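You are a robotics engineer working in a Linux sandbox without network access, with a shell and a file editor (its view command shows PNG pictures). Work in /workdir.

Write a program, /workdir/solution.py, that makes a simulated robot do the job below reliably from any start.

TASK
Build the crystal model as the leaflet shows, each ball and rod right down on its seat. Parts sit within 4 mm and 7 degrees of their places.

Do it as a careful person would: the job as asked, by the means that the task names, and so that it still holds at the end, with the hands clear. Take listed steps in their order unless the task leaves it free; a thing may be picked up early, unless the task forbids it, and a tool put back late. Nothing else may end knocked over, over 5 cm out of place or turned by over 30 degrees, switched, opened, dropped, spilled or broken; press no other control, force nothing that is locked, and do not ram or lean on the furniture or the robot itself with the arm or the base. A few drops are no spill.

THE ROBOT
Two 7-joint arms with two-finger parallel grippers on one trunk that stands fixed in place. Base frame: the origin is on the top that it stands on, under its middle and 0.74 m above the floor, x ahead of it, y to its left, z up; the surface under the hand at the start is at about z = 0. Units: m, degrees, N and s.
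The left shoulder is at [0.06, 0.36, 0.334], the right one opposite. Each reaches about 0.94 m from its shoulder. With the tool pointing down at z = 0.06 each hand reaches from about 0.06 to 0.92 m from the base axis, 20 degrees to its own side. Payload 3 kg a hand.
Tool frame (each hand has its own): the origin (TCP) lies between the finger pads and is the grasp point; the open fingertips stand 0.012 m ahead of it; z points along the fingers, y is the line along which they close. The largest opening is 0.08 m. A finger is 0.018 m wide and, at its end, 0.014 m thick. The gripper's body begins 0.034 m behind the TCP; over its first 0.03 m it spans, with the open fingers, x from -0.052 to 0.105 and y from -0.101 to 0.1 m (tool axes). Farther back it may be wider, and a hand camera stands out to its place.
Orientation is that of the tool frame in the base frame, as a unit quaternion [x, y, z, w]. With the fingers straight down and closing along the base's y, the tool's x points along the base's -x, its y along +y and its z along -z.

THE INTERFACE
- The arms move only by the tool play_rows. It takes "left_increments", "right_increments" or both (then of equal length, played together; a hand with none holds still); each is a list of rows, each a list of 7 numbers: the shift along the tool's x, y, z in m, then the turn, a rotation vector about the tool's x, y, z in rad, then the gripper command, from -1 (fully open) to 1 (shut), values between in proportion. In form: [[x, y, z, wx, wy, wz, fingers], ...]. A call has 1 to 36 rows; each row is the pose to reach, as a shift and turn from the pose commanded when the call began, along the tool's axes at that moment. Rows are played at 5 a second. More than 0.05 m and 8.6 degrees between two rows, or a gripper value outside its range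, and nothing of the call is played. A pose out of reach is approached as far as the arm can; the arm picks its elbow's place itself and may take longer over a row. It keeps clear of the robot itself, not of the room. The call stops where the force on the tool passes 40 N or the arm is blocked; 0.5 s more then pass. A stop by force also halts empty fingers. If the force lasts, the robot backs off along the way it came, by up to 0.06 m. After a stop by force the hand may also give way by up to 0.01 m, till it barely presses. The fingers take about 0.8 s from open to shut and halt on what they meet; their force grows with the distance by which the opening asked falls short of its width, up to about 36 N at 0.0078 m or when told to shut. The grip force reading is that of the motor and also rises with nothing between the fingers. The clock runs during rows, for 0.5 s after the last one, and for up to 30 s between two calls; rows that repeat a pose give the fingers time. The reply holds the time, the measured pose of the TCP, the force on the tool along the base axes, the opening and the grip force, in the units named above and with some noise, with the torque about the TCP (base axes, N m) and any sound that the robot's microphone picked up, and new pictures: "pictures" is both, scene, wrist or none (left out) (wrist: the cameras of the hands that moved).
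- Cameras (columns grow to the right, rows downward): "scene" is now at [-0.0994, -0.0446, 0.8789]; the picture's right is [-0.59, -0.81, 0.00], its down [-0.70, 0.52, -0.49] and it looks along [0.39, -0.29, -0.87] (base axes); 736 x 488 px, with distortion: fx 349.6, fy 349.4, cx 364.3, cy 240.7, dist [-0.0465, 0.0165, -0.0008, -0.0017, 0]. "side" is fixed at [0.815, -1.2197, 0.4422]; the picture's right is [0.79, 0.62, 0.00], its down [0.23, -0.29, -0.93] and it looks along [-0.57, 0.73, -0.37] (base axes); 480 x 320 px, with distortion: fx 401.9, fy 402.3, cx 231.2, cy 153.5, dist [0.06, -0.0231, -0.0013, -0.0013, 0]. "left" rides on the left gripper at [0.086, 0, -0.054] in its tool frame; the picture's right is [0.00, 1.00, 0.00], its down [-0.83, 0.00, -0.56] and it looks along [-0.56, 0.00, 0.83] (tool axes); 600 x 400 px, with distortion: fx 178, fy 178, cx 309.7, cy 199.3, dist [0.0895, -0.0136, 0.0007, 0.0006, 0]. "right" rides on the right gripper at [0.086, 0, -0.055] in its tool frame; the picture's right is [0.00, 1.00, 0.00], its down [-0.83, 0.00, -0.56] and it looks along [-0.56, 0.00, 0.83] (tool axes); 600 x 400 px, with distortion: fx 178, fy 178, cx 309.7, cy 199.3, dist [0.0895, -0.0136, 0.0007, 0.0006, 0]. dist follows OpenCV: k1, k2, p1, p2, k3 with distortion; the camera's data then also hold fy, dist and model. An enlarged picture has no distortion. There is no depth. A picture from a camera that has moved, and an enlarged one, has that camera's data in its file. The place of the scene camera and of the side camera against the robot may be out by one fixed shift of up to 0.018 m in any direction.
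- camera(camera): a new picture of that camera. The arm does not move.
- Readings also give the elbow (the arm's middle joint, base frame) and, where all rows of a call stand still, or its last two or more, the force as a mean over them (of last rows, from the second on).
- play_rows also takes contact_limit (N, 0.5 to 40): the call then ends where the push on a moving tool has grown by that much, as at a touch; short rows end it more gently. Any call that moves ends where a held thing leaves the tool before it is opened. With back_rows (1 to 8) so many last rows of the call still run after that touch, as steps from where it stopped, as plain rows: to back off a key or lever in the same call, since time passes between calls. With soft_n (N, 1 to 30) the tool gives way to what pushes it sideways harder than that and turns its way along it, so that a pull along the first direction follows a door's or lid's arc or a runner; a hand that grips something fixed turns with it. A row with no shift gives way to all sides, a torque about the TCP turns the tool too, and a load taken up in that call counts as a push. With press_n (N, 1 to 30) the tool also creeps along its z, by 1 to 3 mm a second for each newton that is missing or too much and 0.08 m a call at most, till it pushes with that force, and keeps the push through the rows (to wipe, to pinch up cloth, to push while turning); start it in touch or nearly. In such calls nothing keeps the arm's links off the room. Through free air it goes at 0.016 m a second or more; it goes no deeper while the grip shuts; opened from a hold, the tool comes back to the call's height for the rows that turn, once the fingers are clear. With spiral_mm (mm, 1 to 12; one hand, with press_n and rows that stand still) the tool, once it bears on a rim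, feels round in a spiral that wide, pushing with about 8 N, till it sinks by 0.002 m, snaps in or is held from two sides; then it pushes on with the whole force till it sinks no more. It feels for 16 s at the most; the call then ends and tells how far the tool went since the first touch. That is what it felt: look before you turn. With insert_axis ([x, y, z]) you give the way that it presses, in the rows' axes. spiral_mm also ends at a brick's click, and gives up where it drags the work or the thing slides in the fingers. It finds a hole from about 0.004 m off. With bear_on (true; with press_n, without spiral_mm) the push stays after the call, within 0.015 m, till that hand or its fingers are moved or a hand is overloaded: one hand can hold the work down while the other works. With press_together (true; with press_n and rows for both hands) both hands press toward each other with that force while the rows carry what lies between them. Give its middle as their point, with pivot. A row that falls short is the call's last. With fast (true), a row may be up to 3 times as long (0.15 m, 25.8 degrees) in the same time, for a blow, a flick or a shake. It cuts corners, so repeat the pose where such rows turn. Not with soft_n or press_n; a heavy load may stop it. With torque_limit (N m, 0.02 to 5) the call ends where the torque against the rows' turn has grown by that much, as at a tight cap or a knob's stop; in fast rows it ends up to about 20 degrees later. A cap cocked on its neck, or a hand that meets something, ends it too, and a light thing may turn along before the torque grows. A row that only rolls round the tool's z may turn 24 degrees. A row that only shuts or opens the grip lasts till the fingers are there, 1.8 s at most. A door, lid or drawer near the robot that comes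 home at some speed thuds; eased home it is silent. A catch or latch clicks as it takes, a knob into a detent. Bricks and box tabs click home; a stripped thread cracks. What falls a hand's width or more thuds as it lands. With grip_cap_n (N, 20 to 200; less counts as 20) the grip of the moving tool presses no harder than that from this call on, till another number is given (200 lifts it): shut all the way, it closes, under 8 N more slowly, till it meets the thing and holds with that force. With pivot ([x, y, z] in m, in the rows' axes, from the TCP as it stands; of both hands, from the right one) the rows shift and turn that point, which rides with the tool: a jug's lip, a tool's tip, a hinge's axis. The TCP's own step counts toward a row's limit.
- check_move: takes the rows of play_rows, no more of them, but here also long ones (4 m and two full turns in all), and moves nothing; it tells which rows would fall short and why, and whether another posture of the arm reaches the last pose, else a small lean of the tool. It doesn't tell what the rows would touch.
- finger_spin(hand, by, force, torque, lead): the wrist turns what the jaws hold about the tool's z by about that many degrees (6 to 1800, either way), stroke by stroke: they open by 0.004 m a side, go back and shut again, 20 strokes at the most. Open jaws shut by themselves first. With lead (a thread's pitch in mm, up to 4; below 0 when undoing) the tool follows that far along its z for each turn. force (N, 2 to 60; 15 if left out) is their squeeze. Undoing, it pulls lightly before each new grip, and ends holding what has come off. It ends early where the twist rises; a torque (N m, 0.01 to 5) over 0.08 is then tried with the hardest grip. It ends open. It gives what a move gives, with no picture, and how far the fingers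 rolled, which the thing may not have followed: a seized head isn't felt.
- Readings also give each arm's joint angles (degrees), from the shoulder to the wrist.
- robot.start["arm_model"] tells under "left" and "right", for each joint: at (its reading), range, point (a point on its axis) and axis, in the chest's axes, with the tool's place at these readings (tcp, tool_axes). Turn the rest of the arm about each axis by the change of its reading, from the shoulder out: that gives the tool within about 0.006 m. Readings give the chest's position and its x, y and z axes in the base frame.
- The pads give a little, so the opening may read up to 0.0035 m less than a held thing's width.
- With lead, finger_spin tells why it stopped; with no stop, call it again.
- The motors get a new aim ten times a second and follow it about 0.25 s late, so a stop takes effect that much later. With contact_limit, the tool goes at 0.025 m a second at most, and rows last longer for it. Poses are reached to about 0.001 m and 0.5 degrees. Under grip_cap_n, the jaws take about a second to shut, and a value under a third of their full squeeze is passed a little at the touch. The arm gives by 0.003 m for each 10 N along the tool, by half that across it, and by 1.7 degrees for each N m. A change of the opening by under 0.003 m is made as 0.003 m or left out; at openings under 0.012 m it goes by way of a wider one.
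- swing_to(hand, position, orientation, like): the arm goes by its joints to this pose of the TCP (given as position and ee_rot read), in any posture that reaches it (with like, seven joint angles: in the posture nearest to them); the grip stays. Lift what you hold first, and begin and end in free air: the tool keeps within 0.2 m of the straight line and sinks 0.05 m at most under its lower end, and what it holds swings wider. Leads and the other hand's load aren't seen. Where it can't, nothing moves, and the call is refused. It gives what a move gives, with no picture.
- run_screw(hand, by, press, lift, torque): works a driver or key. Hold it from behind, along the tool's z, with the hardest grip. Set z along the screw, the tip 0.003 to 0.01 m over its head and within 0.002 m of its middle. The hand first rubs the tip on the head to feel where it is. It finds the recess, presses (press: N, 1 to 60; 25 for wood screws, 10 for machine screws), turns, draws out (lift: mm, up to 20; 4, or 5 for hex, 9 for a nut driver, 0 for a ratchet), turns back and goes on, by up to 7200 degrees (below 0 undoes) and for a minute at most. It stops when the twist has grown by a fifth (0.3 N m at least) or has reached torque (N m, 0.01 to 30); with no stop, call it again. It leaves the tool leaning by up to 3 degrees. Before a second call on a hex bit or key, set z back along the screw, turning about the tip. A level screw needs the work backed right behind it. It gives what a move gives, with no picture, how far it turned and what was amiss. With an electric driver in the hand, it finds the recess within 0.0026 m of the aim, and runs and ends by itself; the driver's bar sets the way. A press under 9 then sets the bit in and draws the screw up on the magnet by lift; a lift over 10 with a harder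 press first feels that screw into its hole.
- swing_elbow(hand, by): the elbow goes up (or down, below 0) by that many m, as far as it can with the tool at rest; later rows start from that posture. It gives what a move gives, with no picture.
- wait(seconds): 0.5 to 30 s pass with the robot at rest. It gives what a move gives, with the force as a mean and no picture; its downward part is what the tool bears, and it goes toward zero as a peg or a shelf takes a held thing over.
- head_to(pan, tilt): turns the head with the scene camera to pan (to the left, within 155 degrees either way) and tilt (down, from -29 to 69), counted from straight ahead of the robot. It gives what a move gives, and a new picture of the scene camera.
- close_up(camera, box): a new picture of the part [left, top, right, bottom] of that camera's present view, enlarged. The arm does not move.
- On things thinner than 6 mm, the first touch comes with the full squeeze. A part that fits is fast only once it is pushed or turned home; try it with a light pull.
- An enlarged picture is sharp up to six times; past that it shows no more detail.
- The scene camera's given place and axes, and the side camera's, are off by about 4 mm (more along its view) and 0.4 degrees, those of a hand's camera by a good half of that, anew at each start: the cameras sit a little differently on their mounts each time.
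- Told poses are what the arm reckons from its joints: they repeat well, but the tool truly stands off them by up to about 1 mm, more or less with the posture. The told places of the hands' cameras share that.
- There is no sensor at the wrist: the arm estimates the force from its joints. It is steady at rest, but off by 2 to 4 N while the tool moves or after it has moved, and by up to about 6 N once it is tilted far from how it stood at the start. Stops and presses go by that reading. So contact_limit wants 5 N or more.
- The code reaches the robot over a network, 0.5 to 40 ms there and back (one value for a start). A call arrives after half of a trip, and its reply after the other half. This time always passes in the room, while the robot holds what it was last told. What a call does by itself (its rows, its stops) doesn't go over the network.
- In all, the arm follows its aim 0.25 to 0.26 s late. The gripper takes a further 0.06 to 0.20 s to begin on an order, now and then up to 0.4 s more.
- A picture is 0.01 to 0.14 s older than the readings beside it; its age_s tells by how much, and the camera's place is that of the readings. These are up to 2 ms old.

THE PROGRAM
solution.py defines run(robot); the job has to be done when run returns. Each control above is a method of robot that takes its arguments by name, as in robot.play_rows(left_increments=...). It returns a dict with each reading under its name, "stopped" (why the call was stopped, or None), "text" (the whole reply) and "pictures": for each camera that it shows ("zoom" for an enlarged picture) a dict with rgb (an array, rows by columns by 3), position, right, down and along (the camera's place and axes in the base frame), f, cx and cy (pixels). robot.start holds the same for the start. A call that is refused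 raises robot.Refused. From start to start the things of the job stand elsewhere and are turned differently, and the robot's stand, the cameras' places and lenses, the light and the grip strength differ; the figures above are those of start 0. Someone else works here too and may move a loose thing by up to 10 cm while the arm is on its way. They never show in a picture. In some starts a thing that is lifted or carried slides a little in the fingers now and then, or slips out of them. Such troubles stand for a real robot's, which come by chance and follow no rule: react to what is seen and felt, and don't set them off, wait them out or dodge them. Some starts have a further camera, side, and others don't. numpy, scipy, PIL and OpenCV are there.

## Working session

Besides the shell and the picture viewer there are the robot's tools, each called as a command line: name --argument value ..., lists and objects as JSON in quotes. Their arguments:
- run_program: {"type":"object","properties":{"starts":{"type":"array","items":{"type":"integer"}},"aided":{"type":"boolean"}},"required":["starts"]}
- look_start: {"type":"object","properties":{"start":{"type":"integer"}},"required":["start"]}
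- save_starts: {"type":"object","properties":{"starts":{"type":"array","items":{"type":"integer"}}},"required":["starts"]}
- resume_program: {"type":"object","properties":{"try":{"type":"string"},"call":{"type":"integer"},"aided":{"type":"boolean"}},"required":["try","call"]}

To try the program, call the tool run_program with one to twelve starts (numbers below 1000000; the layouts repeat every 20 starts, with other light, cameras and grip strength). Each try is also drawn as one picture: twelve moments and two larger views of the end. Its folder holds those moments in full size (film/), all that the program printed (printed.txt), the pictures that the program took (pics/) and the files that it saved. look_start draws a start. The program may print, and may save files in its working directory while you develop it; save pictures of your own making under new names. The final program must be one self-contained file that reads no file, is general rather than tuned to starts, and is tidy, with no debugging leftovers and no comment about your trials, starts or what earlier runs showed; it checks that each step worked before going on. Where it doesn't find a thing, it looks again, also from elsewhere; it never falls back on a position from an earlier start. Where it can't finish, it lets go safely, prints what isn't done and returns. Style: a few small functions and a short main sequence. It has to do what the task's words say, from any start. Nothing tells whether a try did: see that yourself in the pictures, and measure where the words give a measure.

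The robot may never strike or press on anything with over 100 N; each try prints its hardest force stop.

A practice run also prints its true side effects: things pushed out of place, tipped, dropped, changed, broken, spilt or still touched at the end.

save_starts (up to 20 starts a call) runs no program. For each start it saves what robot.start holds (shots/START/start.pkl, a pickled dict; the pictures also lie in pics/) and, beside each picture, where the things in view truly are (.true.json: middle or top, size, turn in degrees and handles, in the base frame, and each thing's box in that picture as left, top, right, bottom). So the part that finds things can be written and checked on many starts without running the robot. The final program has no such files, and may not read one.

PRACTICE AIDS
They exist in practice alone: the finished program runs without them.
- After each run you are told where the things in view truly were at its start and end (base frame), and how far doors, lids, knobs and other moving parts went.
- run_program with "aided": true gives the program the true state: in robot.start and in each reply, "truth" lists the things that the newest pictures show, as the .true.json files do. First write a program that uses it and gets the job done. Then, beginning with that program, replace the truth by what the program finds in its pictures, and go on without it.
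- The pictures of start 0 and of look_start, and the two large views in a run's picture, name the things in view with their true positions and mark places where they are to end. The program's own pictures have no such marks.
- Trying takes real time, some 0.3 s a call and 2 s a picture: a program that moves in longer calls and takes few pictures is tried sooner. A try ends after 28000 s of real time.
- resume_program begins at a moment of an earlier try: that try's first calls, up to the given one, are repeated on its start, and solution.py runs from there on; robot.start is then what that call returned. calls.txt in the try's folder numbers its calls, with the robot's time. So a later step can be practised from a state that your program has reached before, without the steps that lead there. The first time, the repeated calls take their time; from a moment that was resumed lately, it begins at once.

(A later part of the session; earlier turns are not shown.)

```bash
cd /workdir; cat src/a_shapes.py src/d_arm.py
```

```text
"""Build the barium titanate model of the leaflet with the right arm and its hand camera.

Every thing is a known shape whose pose is fitted to its outline in enlarged pictures. The same shapes serve to
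choose grips and ways that touch nothing else. Units are m, degrees and N; poses are in the robot's base frame.
"""
import itertools
from contextlib import suppress
from dataclasses import dataclass, field

import cv2
import numpy as np
from scipy.spatial import cKDTree
from scipy.spatial.transform import Rotation as Rot

UP = np.array([0.0, 0.0, 1.0])


# ---------------------------------------------------------------- geometry

def norm(v):
    return np.linalg.norm(v, axis=-1)


def unit(v):
    return v / np.maximum(norm(v), 1e-12)[..., None]


def turn(axis, degrees):
    return Rot.from_euler(axis, degrees, degrees=True).as_matrix()


def angle(a, b):
    return np.degrees(np.arctan2(norm(np.cross(a, b)), np.sum(a * b, axis=-1)))


def heading(v):
    return np.degrees(np.arctan2(v[..., 1], v[..., 0]))


def align(a, b):
    """The smallest rotation that takes direction a to direction b."""
    return Rot.from_rotvec(unit(np.cross(a, b) + [1e-9, 0, 0]) * np.radians(angle(a, b))).as_matrix()


def directions(step):
    """Directions about that many degrees apart, all round."""
    k = np.arange(int(41253 / step ** 2)) + 0.5
    z = 1 - 2 * k / len(k)
    return np.vstack([UP, np.c_[np.sqrt(1 - z * z) * np.cos(2.39996 * k), np.sqrt(1 - z * z) * np.sin(2.39996 * k), z]])


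def spokes(ways, n):
    """n directions square to each of these ways."""
    first = unit(np.cross(ways, [0.3, 0.9, 0.1]))
    return np.stack([np.cos(a) * first + np.sin(a) * np.cross(ways, first) for a in np.arange(n) * 2 * np.pi / n], -2)


def lathe(profile, at=(0, 0), n=24):
    a = np.linspace(0, 2 * np.pi, n, endpoint=False)
    return np.vstack([np.c_[at[0] + r * np.cos(a), at[1] + r * np.sin(a), np.full(n, z)] for r, z in profile])


def globe(r, half):
    latitude = np.linspace(-1, 1, 25) * np.arcsin(half / r)
    return lathe(zip(r * np.cos(latitude), r * np.sin(latitude)), n=48)


def block(low, high):
    return np.array(list(itertools.product(*zip(low, high))), float)


def beads(a, b, r, step=0.006):
    """A row of spheres (x, y, z, radius) from a to b."""
    n = int(norm(np.subtract(b, a)) / step) + 2
    return np.c_[np.linspace(a, b, n), np.full(n, r)]


# ---------------------------------------------------------------- the kit

@dataclass
class Shape:
    solids: list                # convex point clouds, each with its tone
    marks: list                 # flat figures, each with its tone and the way it faces along z
    beads: np.ndarray           # spheres that fill it, to keep clear of
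    width: float = 0.0          # between the fingers
    foot: float = 0.0           # from its origin down to the end that goes onto the seat
    hold: float = 0.0           # from its origin up to where it is gripped
    colour: str = ''
    radius: float = 0.0         # of its ball
    stems: tuple = ()           # spans along z of bare shaft
    box: np.ndarray = None      # the low and high corner of a slab


def ball_shape(colour, r, flat=None):
    """A ball; one that is flat at this distance from its middle has a bore."""
    mouths = [(lathe([(0.0038, s * 0.0155)]), 'bore', s) for s in (1, -1) if flat]
    return Shape([(globe(r, flat or r), colour)], mouths, np.array([[0, 0, 0, r]]), 2 * r, flat or r, 0, colour, r)


def rod_shape(low, high, tips, colour='', r=0.0, hold=0.0):
    """A shaft from low to high with thinner tips of the given lengths, and maybe a ball at its origin."""
    solids, shoulders = [(lathe([(0.005, low), (0.005, high)]), 'metal')], []
    for end, tip in zip((low, high), (-tips[0], tips[1])):
        if tip:
            profile = [(0.0035, end), (0.0035, end + tip - np.sign(tip) * 0.001), (0.0025, end + tip)]
            solids.append((lathe(profile), 'metal'))
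            shoulders += [(lathe([(0.005, end)]), 'metal', np.sign(tip))] * bool(hold)
    filling = beads([0, 0, low - tips[0] + 0.005], [0, 0, high + tips[1] - 0.005], 0.005)
    if r:
        solids.append((globe(r, r), colour))
        filling = np.vstack([filling, [0, 0, 0, r]])
    stems = [(a, b) for a, b in ((low, -r), (r, high)) if b - a > 0.02]
    return Shape(solids, shoulders, filling, 0.01 if hold else 2 * r, tips[0] - low, hold, colour, r, stems)


def slab_shape(x, y, top, tone, holes=(), solids=(), filling=()):
    rim = np.array([(-x, -y, top), (x, -y, top), (x, y, top), (-x, y, top)])
    marks = [(rim, tone, 1)] + [(lathe([(0.004, top)], at), 'dark', 1) for at in holes]
    filling = np.vstack([beads(rim[i - 1], rim[i], -0.002, 0.012) for i in range(4)] + list(filling))
    return Shape(list(solids), marks, filling, box=np.array([(-x, -y, 0), (x, y, top)]))


def base_plate():
    pegs = [lathe([(0.0035, 0.024), (0.0035, 0.035), (0.0025, 0.036)], at) for at in CORNERS + MIDDLE]
    collars = [lathe([(0.0075, BASE_TOP), (0.0075, 0.024)], at) for at in CORNERS + MIDDLE]
    filling = [[*at, z, 0.005] for at in CORNERS + MIDDLE for z in (0.025, 0.031)]
    return slab_shape(0.1, 0.1, BASE_TOP, 'light', EDGES, [(cloud, 'metal') for cloud in pegs + collars], [filling])


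def square_frame():
    ends = [(CORNERS[i - 1], CORNERS[i]) for i in range(4)]
    bars = [block([*np.minimum(a, b) - 0.0037, -0.0036], [*np.maximum(a, b) + 0.0037, 0.0036]) for a, b in ends]
    eyes = [lathe([(0.0095, -0.0039), (0.0095, 0.0039)], at) for at in CORNERS]
    filling = [beads([*a, 0], [*b, 0], 0.0055) for a, b in ends] + [[[*at, 0, 0.01] for at in CORNERS]]
    return Shape([(cloud, 'metal') for cloud in bars + eyes], [], np.vstack(filling), 0.008, 0.004)


CORNERS = [(0.07, 0.07), (-0.07, 0.07), (-0.07, -0.07), (0.07, -0.07)]
EDGES = [(0.07, 0), (0, 0.07), (-0.07, 0), (0, -0.07)]
MIDDLE = [(0, 0)]
RACK_HOLES = [(x, y) for x in (-0.06, 0.06) for y in (-0.09, -0.03, 0.03, 0.09)] + MIDDLE
PLATES, BORED = ('base', 'rack', 'tray'), ('green ball', 'red ball')
BASE_TOP, RACK_TOP, TRAY_TOP = 0.022, 0.025, 0.008
RESTS = np.vstack([beads((-0.14, y, 0.013), (0.02, y, 0.013), 0.004) for y in (-0.045, 0.045)] +    # the tray's rails
                  [(x, 0.054 * k, 0.011, 0.003) for x in (0.06, 0.115) for k in range(-2, 3)])      # and its studs
SHAPES = {
    'green': ball_shape('green', 0.019),
    'red': ball_shape('red', 0.018),
    'blue': ball_shape('blue', 0.013),
    'green ball': ball_shape('green', 0.019, 0.0165),
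    'red ball': ball_shape('red', 0.018, 0.0165),
    'stemmed ball': rod_shape(-0.089, 0, (0.012, 0), 'red', 0.018),
    'centre rod': rod_shape(-0.0535, 0.0535, (0.014, 0.014), 'blue', 0.013, hold=0.041),
    'corner rod': rod_shape(-0.0495, 0.0495, (0.018, 0.018), hold=0.039),
    'frame': square_frame(),
    'base': base_plate(),
    'rack': slab_shape(0.09, 0.12, RACK_TOP, 'light', RACK_HOLES),
    'tray': slab_shape(0.145, 0.135, TRAY_TOP, 'wood', filling=[RESTS]),
    'rests': Shape([], [], RESTS),
    'leaflet': slab_shape(0.14, 0.3, 0.1, 'light'),
}


@dataclass(frozen=True)
class Seat:
    kind: str
    spot: tuple                 # of the seated part's origin, in the axes of its plate
    depth: float                # how far the part sinks from its first touch
    plate: str


def seats(kind, spots, z, depth, plate='base'):
    return [Seat(kind, (*at, z), depth, plate) for at in spots]


LEAFLET = [
    seats('green ball', CORNERS, 0.0405, 0.012) + seats('red ball', MIDDLE, 0.0405, 0.012),
    seats('centre rod', MIDDLE, 0.1105, 0.014),
    seats('stemmed ball', EDGES, 0.111, 0.012),
    seats('corner rod', CORNERS, 0.1065, 0.018),
    seats('frame', MIDDLE, 0.16, 0.018),
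    seats('green ball', CORNERS, 0.1805, 0.01) + seats('red ball', MIDDLE, 0.1805, 0.014),
]
SPARE = [                       # where a part can be set down on the way
    *seats('stemmed ball', RACK_HOLES, 0.114, 0.012, 'rack'), *seats('corner rod', RACK_HOLES, 0.0745, 0.018, 'rack'),
    *seats('centre rod', RACK_HOLES, 0.0785, 0.014, 'rack'),
    *seats('frame', [(-0.058, 0)], 0.021, 0.008, 'tray')]


@dataclass(eq=False)
class Thing:
    kind: str
    p: np.ndarray
    R: np.ndarray = field(default_factory=lambda: np.eye(3))

    @property
    def shape(self):
        return SHAPES[self.kind]

    @property
    def axis(self):
        return self.R[:, 2]

    def at(self, local):
        return self.p + np.asarray(local) @ self.R.T

    def local(self, points):
        return (points - self.p) @ self.R

    def beads(self):
        return np.c_[self.at(self.shape.beads[:, :3]), self.shape.beads[:, 3]]

    def moved(self, p, R=np.eye(3)):
        """The same thing, carried along by a frame at p with axes R."""
        return Thing(self.kind, p + R @ self.p, R @ self.R)

    def turned(self, R):
        return Thing(self.kind, self.p, R @ self.R)

    def copy(self):
        return self.turned(np.eye(3))

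    def seen_from(self, p, R):
        return Thing(self.kind, (self.p - p) @ R, R.T @ self.R)


def extent(thing, margin=0.008):
    spheres = thing.beads()
    return block(np.min(spheres[:, :3] - spheres[:, 3:], axis=0) - margin,
                 np.max(spheres[:, :3] + spheres[:, 3:], axis=0) + margin)


def box_distance(points, box):
    return norm(np.maximum(np.maximum(box[0] - points, points - box[1]), 0))


def distances(a, b):
    """For each bead of the first thing, its room from the second; below 0 where it cuts into that."""
    own, other = a.beads(), b.beads()
    room = np.min(norm(own[:, None, :3] - other[:, :3]) - other[:, 3], axis=1)
    if b.shape.box is not None:
        room = np.minimum(room, box_distance(b.local(own[:, :3]), b.shape.box))
    return room - own[:, 3]


def distance(a, b):
    return distances(a, b).min()


def hand_boxes(gap):
    """The gripper in its own axes, as pairs of low and high corners; the fingers come first."""
    w = gap / 2
    fingers = [((-0.009, w, -0.008), (0.009, w + 0.014, 0.012)), ((-0.011, w, -0.034), (0.011, w + 0.027, -0.008))]
    fingers += [((a[0], -b[1], a[2]), (b[0], -a[1], b[2])) for a, b in fingers]
    return np.array(fingers + [
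        ((-0.023, -0.103, -0.05), (0.023, 0.103, -0.034)), ((-0.027, -0.103, -0.07), (0.027, 0.103, -0.05)),
        ((-0.032, -0.103, -0.115), (0.032, 0.103, -0.07)), ((-0.053, -0.017, -0.086), (-0.029, 0.017, -0.043)),
        ((0.074, -0.014, -0.083), (0.11, 0.014, -0.047)), ((0.03, -0.01, -0.098), (0.08, 0.01, -0.066)),
        ((-0.045, -0.09, -0.165), (0.045, 0.045, -0.105)), ((-0.06, -0.06, -0.29), (0.06, 0.06, -0.165))])


# ---------------------------------------------------------------- the arm

SHOULDER = np.array([0.06, -0.36, 0.0])
DOWN = turn('y', 180)
WRIST = 0.207                   # from the TCP back to the wrist


class Trouble(Exception):
    """A step did not go as planned."""


class Misgrip(Trouble):
    """The trouble lies in how the load is held; the table is as it was."""


def tool(yaw, tilt=0.0):
    """The fingers point down, then lean by tilt with the camera's side up."""
    return turn('z', yaw) @ DOWN @ turn('y', tilt)


def raised(pose, height):
    return pose[0] + height * UP, pose[1]


def apart(a, b):
    """How far two poses differ, in place and turn together."""
    return norm(a[0] - b[0]) + 0.1 * norm((a[1] - b[1]).ravel())


def radius(p):
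    """The distance from the arm's column."""
    return norm((p - SHOULDER)[..., :2])


def wrist_yaw(p, R):
    """How far the hand is turned about the upright against its bearing from the arm's column."""
    upright = R @ DOWN.T
    yaw = np.arctan2(upright[..., 1, 0] - upright[..., 0, 1], upright[..., 0, 0] + upright[..., 1, 1])
    return (np.degrees(yaw) - heading(p - SHOULDER) + 135) % 360 - 135


def posture(p, R):
    """A pose as its distance and bearing from the arm's column, its height, its wrist's yaw and its lean."""
    bearing, yaw = heading(p - SHOULDER), wrist_yaw(p, R)
    return np.r_[radius(p), bearing, p[2], yaw, Rot.from_matrix(turn('z', -bearing - yaw) @ R @ DOWN.T).as_rotvec()]


def sweep(start, goal):
    """Poses from one pose to another, well round the column and within the wrist's travel."""
    a, b = posture(*start), posture(*goal)
    first, last = (radius(p - WRIST * R[:, 2]) for p, R in (start, goal))
    count = int(max(norm(goal[0] - start[0]) / 0.03, abs(b[1] + b[3] - a[1] - a[3]) / 12, norm(b[4:] - a[4:]) / 0.2))
    poses = []
    for k, (r, bearing, z, yaw, *lean) in enumerate(np.linspace(a, b, count + 2)):
        R, out = turn('z', bearing + yaw) @ Rot.from_rotvec(lean).as_matrix() @ DOWN, turn('z', bearing)[:, 0]
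        p, least = SHOULDER + r * out + z * UP, min(0.34, first + 0.02 * k, last + 0.02 * (count + 1 - k))
        poses.append((p + out * max(0.0, least - radius(p - WRIST * R[:, 2])), R))
    return poses


def in_steps(poses, step):
    """The way from the first pose through the others, by at most that step and 7 degrees at a time."""
    steps = []
    for (p0, R0), (p1, R1) in zip(poses, poses[1:]):
        spin = Rot.from_matrix(R0.T @ R1).as_rotvec()
        shares = np.linspace(0, 1, int(max(norm(p1 - p0) / step, np.degrees(norm(spin)) / 7)) + 2)[1:, None]
        steps += zip(p0 + shares * (p1 - p0), R0 @ Rot.from_rotvec(shares * spin).as_matrix())
    return steps


HUB = np.array([0.46, -0.53, 0.38]), tool(0, 19)        # in free air; here the arm changes its posture
DETOUR = 5                                              # the cost of taking a load there


class Linkage:
    """Foresees the postures of the arm, which follows its tool with the least motion of its joints."""

    def __init__(self, start):
        model, chest = start['arm_model']['right'], np.array(start['chest axes'])
        self.zero, self.limits = np.radians(model['at']), np.radians(model['range']).T
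        self.points = start['chest position'] + np.vstack([model['point'], model['tcp']]) @ chest
        self.axes, self.R = model['axis'] @ chest, (model['tool_axes'] @ chest).T
        self.postures = np.radians([(-23 - roll, -5, roll, 118, 0, 86, -23) for roll in range(-60, 61, 15)])
        for _ in range(6):
            self.postures = self.step(self.postures, *HUB)[0]

    def step(self, q, p, R):
        """Move each row of joint angles toward a pose; also returns how tight it was for the arm."""
        turns = [Rot.from_rotvec(np.outer(a, axis)).as_matrix() for a, axis in zip((q - self.zero).T, self.axes)]
        frames = np.array(list(itertools.accumulate(turns, np.matmul)))
        links, axes = (np.einsum('jnab,jb->jna', frames, v) for v in (np.diff(self.points, axis=0), self.axes))
        levers = np.cumsum(links[::-1], axis=0)[::-1]
        J = np.dstack([np.cross(axes, levers), axes]).transpose(1, 2, 0)
        spin = Rot.from_matrix(R @ (frames[-1] @ self.R).swapaxes(1, 2)).as_rotvec()
        way = np.c_[p - self.points[0] - levers[0], spin]
        free = np.ones(q.shape, bool)
        for _ in range(2):
            JT = J.swapaxes(1, 2) * free[..., None]
            wish = q + (JT @ np.linalg.solve(J @ JT + 2e-5 * np.eye(6), way[..., None]))[..., 0]
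            moved = np.clip(wish, *self.limits)
            free &= moved == wish
        left = way - np.einsum('nij,nj->ni', J, moved - q)
        elbow, wrist = self.points[0] + links[:3].sum(axis=0), links[:5].sum(axis=0)
        astray = box_distance(elbow, ((-0.06, -1, 0.44), (1, -0.2, 1)))
        folded = np.maximum(0.185 - np.minimum(norm(wrist - 0.07 * axes[1]), norm(wrist + 0.07 * axes[1])), 0)
        cramped = np.maximum(1 - np.minimum(moved - self.limits[0], self.limits[1] - moved) / 0.14, 0)
        return moved, norm(np.c_[astray / 0.028, folded / 0.013, cramped, left[:, :3] / 0.001, left[:, 3:] / 0.007])

    def hardship(self, q, poses):
        """For each posture to start from, how hard the way through the poses is. It is infinite where a joint runs out,
        the wrist comes near the shoulder, or the elbow near the wall behind, the trunk or the things on the table."""
        worst, travel = np.zeros(len(q)), 0
        for pose in in_steps(poses, 0.015):
            before, (q, tight) = q, self.step(q, *pose)
            worst, travel = np.maximum(worst, tight), travel + norm(q - before)
        return np.where(worst < 1.6, 2 * worst ** 2 + 0.1 * travel, np.inf)


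class Arm:
    """The right arm with its camera, and its load (in the tool's axes) with the span at which it was gripped."""

    def __init__(self, robot):
        self.robot, self.state, self.linkage = robot, robot.start, Linkage(robot.start)
        self.opening, self.load, self.span, self.mount = 0.08, None, 0.0, np.zeros(6)
        self.lens = robot.start['pictures'].get('right') or robot.camera(camera='right')['pictures']['right']
        self.eye = Thing('camera', *camera_pose(self.lens)).seen_from(*self.pose)

    @property
    def pose(self):
        return np.array(self.state['right_position']), Rot.from_quat(self.state['right_ee_rot']).as_matrix()

    @property
    def gap(self):
        return self.state['right_finger_gap']

    def held(self):
        return [self.load.moved(*self.pose)] if self.load else []

    def note(self, reply):
        """Take in the readings after a move."""
        self.state = reply
        if self.load and self.gap < 0.4 * self.span:
            kind, self.load = self.load.kind, None
            raise Trouble(f'the {kind} slipped out of the fingers')

    def rows(self, poses):
        p0, R0 = self.pose
        fingers, spin, rows = float(np.clip(1 - self.opening / 0.04, -1, 1)), np.zeros(3), []
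        for p, R in poses:
            short = Rot.from_matrix(R0.T @ R).as_rotvec()
            spin = min(short, short - 2 * np.pi * unit(short), key=lambda way: norm(way - spin))
            rows.append([*((p - p0) @ R0).tolist(), *spin.tolist(), fingers])
        return rows

    def play(self, poses, **limits):
        self.note(self.robot.play_rows(right_increments=self.rows(poses), **limits))

    def follow(self, poses, step=0.04, **limits):
        """Go through the poses, by at most step a row, and come to rest; returns why it was stopped, if it was."""
        steps = in_steps([self.pose, *poses, poses[-1]], step)
        while steps:
            turned = np.array([norm(row[3:6]) for row in self.rows(steps[:36])])
            count = int(np.argmax(np.r_[turned > 2.8, True]))
            self.play(steps[:count], **limits)
            if self.state['stopped']:
                return self.state['stopped']
            if 'out of reach' in self.state['text'] and apart(self.pose, steps[count - 1]) > 0.005:
                raise Trouble('a pose was out of reach')
            steps = steps[count:]
        return None

    def move(self, poses, step=0.04, **limits):
        stopped = self.follow(poses, step, **limits)
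        if stopped:
            raise Trouble(f'a move was stopped: {stopped}')

    def hardship(self, poses):
        return self.linkage.hardship(np.radians([self.state['right_joint angles']]), [self.pose] + poses)[0]

    def reaches(self, poses):
        """Whether the arm can go through these poses from where it is."""
        keys = [poses[i] for i in np.unique(np.linspace(0, len(poses) - 1, 36).round().astype(int))]
        try:
            return 'every row is in reach' in self.robot.check_move(right_increments=self.rows(keys))['text']
        except self.robot.Refused:
            return False

    def swing(self, joints):
        """Take up another posture at the hub."""
        with suppress(self.robot.Refused):
            self.note(self.robot.swing_to(hand='right', position=HUB[0].tolist(), like=np.degrees(joints).tolist(),
                                          orientation=Rot.from_matrix(HUB[1]).as_quat().tolist()))

    def grip(self, opening):
        self.opening = opening
        self.play([self.pose] * 2)

    def picture(self, box, in_the_way=()):
        p, R = self.pose
        fingers = [p + block(*corners) @ R.T for corners in hand_boxes(self.gap)[:5]]
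        fingers += [thing.at(cloud) for thing in in_the_way for cloud, _ in thing.shape.solids]
        reply = self.robot.close_up(camera='right', box=[int(edge) for edge in box])
        return View(reply['pictures']['zoom'], self.mount, fingers)

    def look(self, points, margin=6):
        """An enlarged picture of the part of the camera's view that holds these points."""
        q = self.eye.moved(*self.pose).local(points)
        xy = np.clip(q[:, :2] / np.maximum(q[:, 2:], 0.01), -1.5, 1.5)
        squared, k = np.sum(xy ** 2, axis=1, keepdims=True), self.lens.get('dist', (0, 0))
        uv = self.lens['f'] * xy * (1 + k[0] * squared + k[1] * squared ** 2) + [self.lens['cx'], self.lens['cy']]
        size = np.array(self.lens['rgb'].shape[1::-1])
        low, high = np.clip(uv.min(axis=0) - margin, 0, size), np.clip(uv.max(axis=0) + margin, 0, size)
        half = size * np.clip(np.max((high - low) / size), 1 / 6, 1) / 2
        middle = np.clip((low + high) / 2, half, size - half)
        return self.picture([*(middle - half), *(middle + half)])

    def viewpoint(self, target, yaw, tilt, distance):
        """The pose from which the camera has the target a little above the middle of its picture."""
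        R = tool(yaw, tilt)
        return target - R @ (self.eye.p + distance * self.eye.R @ unit(np.array([0, -0.4, 1]))), R
```

```bash
cd /workdir; cat src/e_plan.py
```

```text
# ---------------------------------------------------------------- choosing grips and ways

OPENING = {'green ball': 0.05, 'red ball': 0.048, 'stemmed ball': 0.048, 'centre rod': 0.024, 'corner rod': 0.024,
           'frame': 0.016}
STANCES = np.array([tool(yaw, tilt) @ turn('x', roll)
                    for yaw in range(0, 360, 10) for tilt in range(-60, 75, 10) for roll in range(-30, 31, 10)])


def clearance(P, R, gap, things, load=None):
    """For each pose, the room that the gripper and its load have among the things; flat tops count 2 mm more."""
    boxes, spheres = hand_boxes(gap), np.vstack([np.zeros((0, 4))] + [t.beads() for t in things])
    spheres = spheres[box_distance(spheres[:, :3], (P.min(axis=0), P.max(axis=0))) < 0.33]
    local = spheres[:, :3] @ R - P[:, None] @ R
    close = (np.abs(local[..., 0] - 0.025) < 0.13) & (np.abs(local[..., 1]) < 0.15) & (local[..., 2] < 0.06)
    (pose, sphere), room = np.nonzero(close), np.full(len(P), 0.04)
    np.minimum.at(room, pose, np.min([box_distance(local[close], box) for box in boxes], axis=0) - spheres[sphere, 3])
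    own = np.vstack([np.c_[block(*box), np.full(8, -0.002)] for box in boxes] + ([load.beads()] if load else []))
    for bead in load.beads()[::2] if load else ():
        room = np.minimum(room, np.min(norm(local - bead[:3]) - spheres[:, 3], axis=1, initial=1) - bead[3])
    points = P[:, None] + own[:, :3] @ R.transpose(0, 2, 1)
    heights = [points[..., 2]] + [box_distance(t.local(points), t.shape.box) for t in things if t.shape.box is not None]
    return np.minimum(room, np.min(np.array(heights) - own[:, 3], axis=(0, 2)))


def strain(P, R):
    """How awkward each pose is for the arm: 0 for an easy one, infinite beyond its travel."""
    wrist, yaw = radius(P - WRIST * R[..., 2]), wrist_yaw(P, R)
    cost = (np.maximum(0.3 - wrist, 0) / 0.03) ** 2 + (np.maximum(wrist - 0.68, 0) / 0.05) ** 2
    cost += ((yaw - 40) / 150) ** 4
    cost += (np.maximum(0.135 - radius(P + R @ [0.11, 0, -0.06]), 0) / 0.015) ** 2      # the camera nears the column
    possible = (wrist > 0.262) & (yaw > -98) & (yaw < 178) & (R[:, 2, 2] < 0.3) & (np.abs(R[:, 2, 1]) < 0.55)
    possible &= P[:, 1] < 0.17
    return np.where(possible, cost + 3 * np.abs(R[:, 2, 1]), np.inf)


def rated(P, R, gap, part, things):
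    """Those of these poses in which the open hand can come down onto the part, each after its cost; the best first."""
    def room(among, lifts, play=0.0):
        stack = np.vstack([P + lift * UP for lift in lifts]), np.vstack([R] * len(lifts))
        return clearance(*stack, gap + play, among).reshape(len(lifts), -1).min(axis=0)

    cost = strain(P, R)
    P, R, cost = P[cost < np.inf], R[cost < np.inf], cost[cost < np.inf]
    if not len(P):
        return []
    free = room([t for t in things if t is not part], (0, 0.02, 0.05))
    cost += 3 * (np.maximum(0.014 - free, 0) / 0.01) ** 2 + 5 * (free < 0.004)
    good = (free > 0.002) & (room([part], (0.006, 0.012, 0.02, 0.03), 0.006) > 0.001)
    return [(cost[i], (P[i], R[i])) for i in np.argsort(cost) if good[i]]


def hand_poses(load, part, things):
    """The rated poses that have the load where that part is."""
    if part.kind == 'frame':
        turns = part.R @ turn('z', np.arange(0, 360, 90)[:, None])
    else:
        slant = turn('z', heading(part.axis)) @ turn('y', angle(part.axis, UP))
        turns = slant @ turn('z', np.arange(0, 360, 10)[:, None])
    if part.kind != 'stemmed ball' and part.axis[2] < 0.9:      # either end can be its top
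        turns = np.vstack([turns, turns @ turn('x', 180)])
    R = turns @ load.R.T
    return rated(part.p - R @ load.p, R, OPENING[part.kind], part, things)


def holds(kind):
    """The ways in which the fingers can hold a part of that kind, as its poses in the tool's axes.
    Only the corners of the pads can take a rod off a flat top."""
    shape, part = SHAPES[kind], Thing(kind, np.zeros(3))
    spots, tilts = [(0, 0, shape.hold)], range(-72, 100, 6)
    rolls, pads = (0, -10, 10, -18, 18), [(0, 0.003), (0, 0.008)]
    if shape.hold:
        rolls, pads = [0], [(0, 0.003), (0, 0.007), (0.006, 0.009)]
    if kind == 'corner rod':
        spots = [(0, 0, z) for z in (shape.hold, 0.02, 0, -0.02, -0.046)]
    if kind == 'frame':
        spots, tilts, rolls, pads = [(0, 0.07, 0), (0, -0.07, 0)], (0, 8, 15, 28), [0], [(0, 0.005), (0, 0.0095)]
    turns = [(tool(0, tilt) @ turn('x', roll), np.sign(tilt)) for tilt in tilts for roll in rolls]
    return [part.seen_from(spot - R @ (side * x, 0, z), R) for R, side in turns for spot in spots for x, z in pads]


def awkwardness(load):
    """A hold is the worse the more the hand leans, the shallower it is and the less of the load the camera sees."""
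    cost = (angle(load.axis, -UP) / 60) ** 2 + 0.3 * (load.axis[0] < -0.1)
    spot = min(norm(load.at([(0, y, load.shape.hold) for y in (-0.07, 0, 0.07)])))
    cost += np.interp(spot, (0.005, 0.007, 0.008, 0.0095, 0.015, 0.02, 0.09), (0, 0.5, 0.5, 2, 2, 9, 12))
    if load.shape.stems:
        tilt = np.degrees(np.arctan2(load.axis[0], -load.axis[2]))
        cost += np.clip((tilt - 19) / 8, 0, 2) ** 2
    return cost


def yaw_cost(a, b):
    return abs(wrist_yaw(*a) - wrist_yaw(*b)) / 400


def transfers(parts, goal, things):
    """Plans (cost, part, grip, load, placing) to bring a part to the goal. parts maps each to a cost of its own."""
    fixed = [t for t in things if t not in parts or norm(t.p - goal.p) > 0.12]
    options = [(load, hand_poses(load, goal, fixed)[:3]) for load in holds(goal.kind)]
    options = sorted((o for o in options if o[1]), key=lambda o: awkwardness(o[0]) + o[1][0][0])
    plans, counts = [], dict.fromkeys(parts, 0)
    for (load, placings), part in itertools.product(options, parts):
        if counts[part] < 14:
            grips = hand_poses(load, part, things)[:3]
            counts[part] += bool(grips)
            plans += [(parts[part] + awkwardness(load) + a + b + yaw_cost(grip, placing), part, grip, load, placing)
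                      for a, grip in grips for b, placing in placings]
    return sorted(plans, key=lambda plan: plan[0])


def snatches(part, things):
    """Grips (cost, pose, opening) on a part's ball or bare shaft from any side, to get it out of a tight spot."""
    shape, skew, grips = part.shape, np.abs(STANCES[..., 1] @ part.axis), []
    spots = [(0, 2 * shape.radius, skew * bool(shape.stems) < 0.7)] * bool(shape.radius)
    spots += [(z, 0.01, skew < 0.1) for low, high in shape.stems for z in np.arange(low + 0.004, high, 0.012)]
    for (z, width, square), (x, deep) in itertools.product(spots, [(0, 0.004), (0, 0.008), (0.006, 0.009)]):
        R, gap = STANCES[square], width + 0.008
        P = part.at((0, 0, z)) - deep * R[..., 2] + x * np.sign(R[:, 2:, 0]) * R[..., 0]
        grips += [(cost + 250 * (x + deep) + 30 * abs(z), pose, gap) for cost, pose in rated(P, R, gap, part, things)]
    return sorted(grips, key=lambda grip: grip[0])


def blockers(part, things):
    """The fewest of the upright rods and stemmed balls that have to go before the hand can get at a part."""
    tall = [t for t in things if t.shape.stems and t.axis[2] > 0.95 and t is not part]
    grips = snatches(part, [t for t in things if t not in tall])
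    if not grips or not tall:
        return []
    costs, poses, gaps = zip(*grips)
    P, R = map(np.array, zip(*poses))
    hits = np.min([[clearance(P + lift * UP, R, max(gaps), [t]) for t in tall] for lift in (0, 0.02, 0.05)], 0) < 0.006
    return list(itertools.compress(tall, hits[:, np.argmin(costs + 8 * hits.sum(axis=0))]))


def ranked(options, toil):
    """Options, each led by its cost, in the order of that plus their toil, which is worked out as needed."""
    waiting = []
    for option in sorted(options, key=lambda option: option[0]):
        waiting = sorted(waiting + [(option[0] + toil(*option), option)], key=lambda pair: pair[0])
        while waiting and waiting[0][0] < option[0] + 1.2:
            yield waiting.pop(0)[1]
    yield from (option for total, option in waiting if total < np.inf)


def seat_pose(load, goal, R):
    """The pose of the hand, turned as little as can be from R, that has its load at the goal."""
    R = align(R @ load.axis, goal.axis) @ R
    if load.kind == 'frame':
        R = turn('z', (heading(goal.R[:, 0]) - heading(R @ load.R[:, 0]) + 45) % 90 - 45) @ R
    return goal.p - R @ load.p, R


def route(start, goal, gap, things, load=None):
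    """Poses that lead straight up from the start, across as low as leaves room, and straight down to the goal.
    A ball, which would roll far after a fall from a height, rises only where it has to."""
    P, R = map(np.array, zip(*sweep(start, goal)))
    rolls = bool(load) and load.shape.colour in ('green', 'red')
    if rolls:
        P[:, 2] = P[:, 2].min()
    while (tight := (clearance(P, R, gap, things, load) < 0.028) & (P[:, 2] < 0.42)).any():
        first = max(tight.argmax() - 1, 0) * rolls
        P[first:, 2] = np.maximum(P[first:, 2], P[first:, 2].min() + 0.015)
    across = list(zip(P, R))
    return across[:1] + across + across[-1:] + [goal]
```

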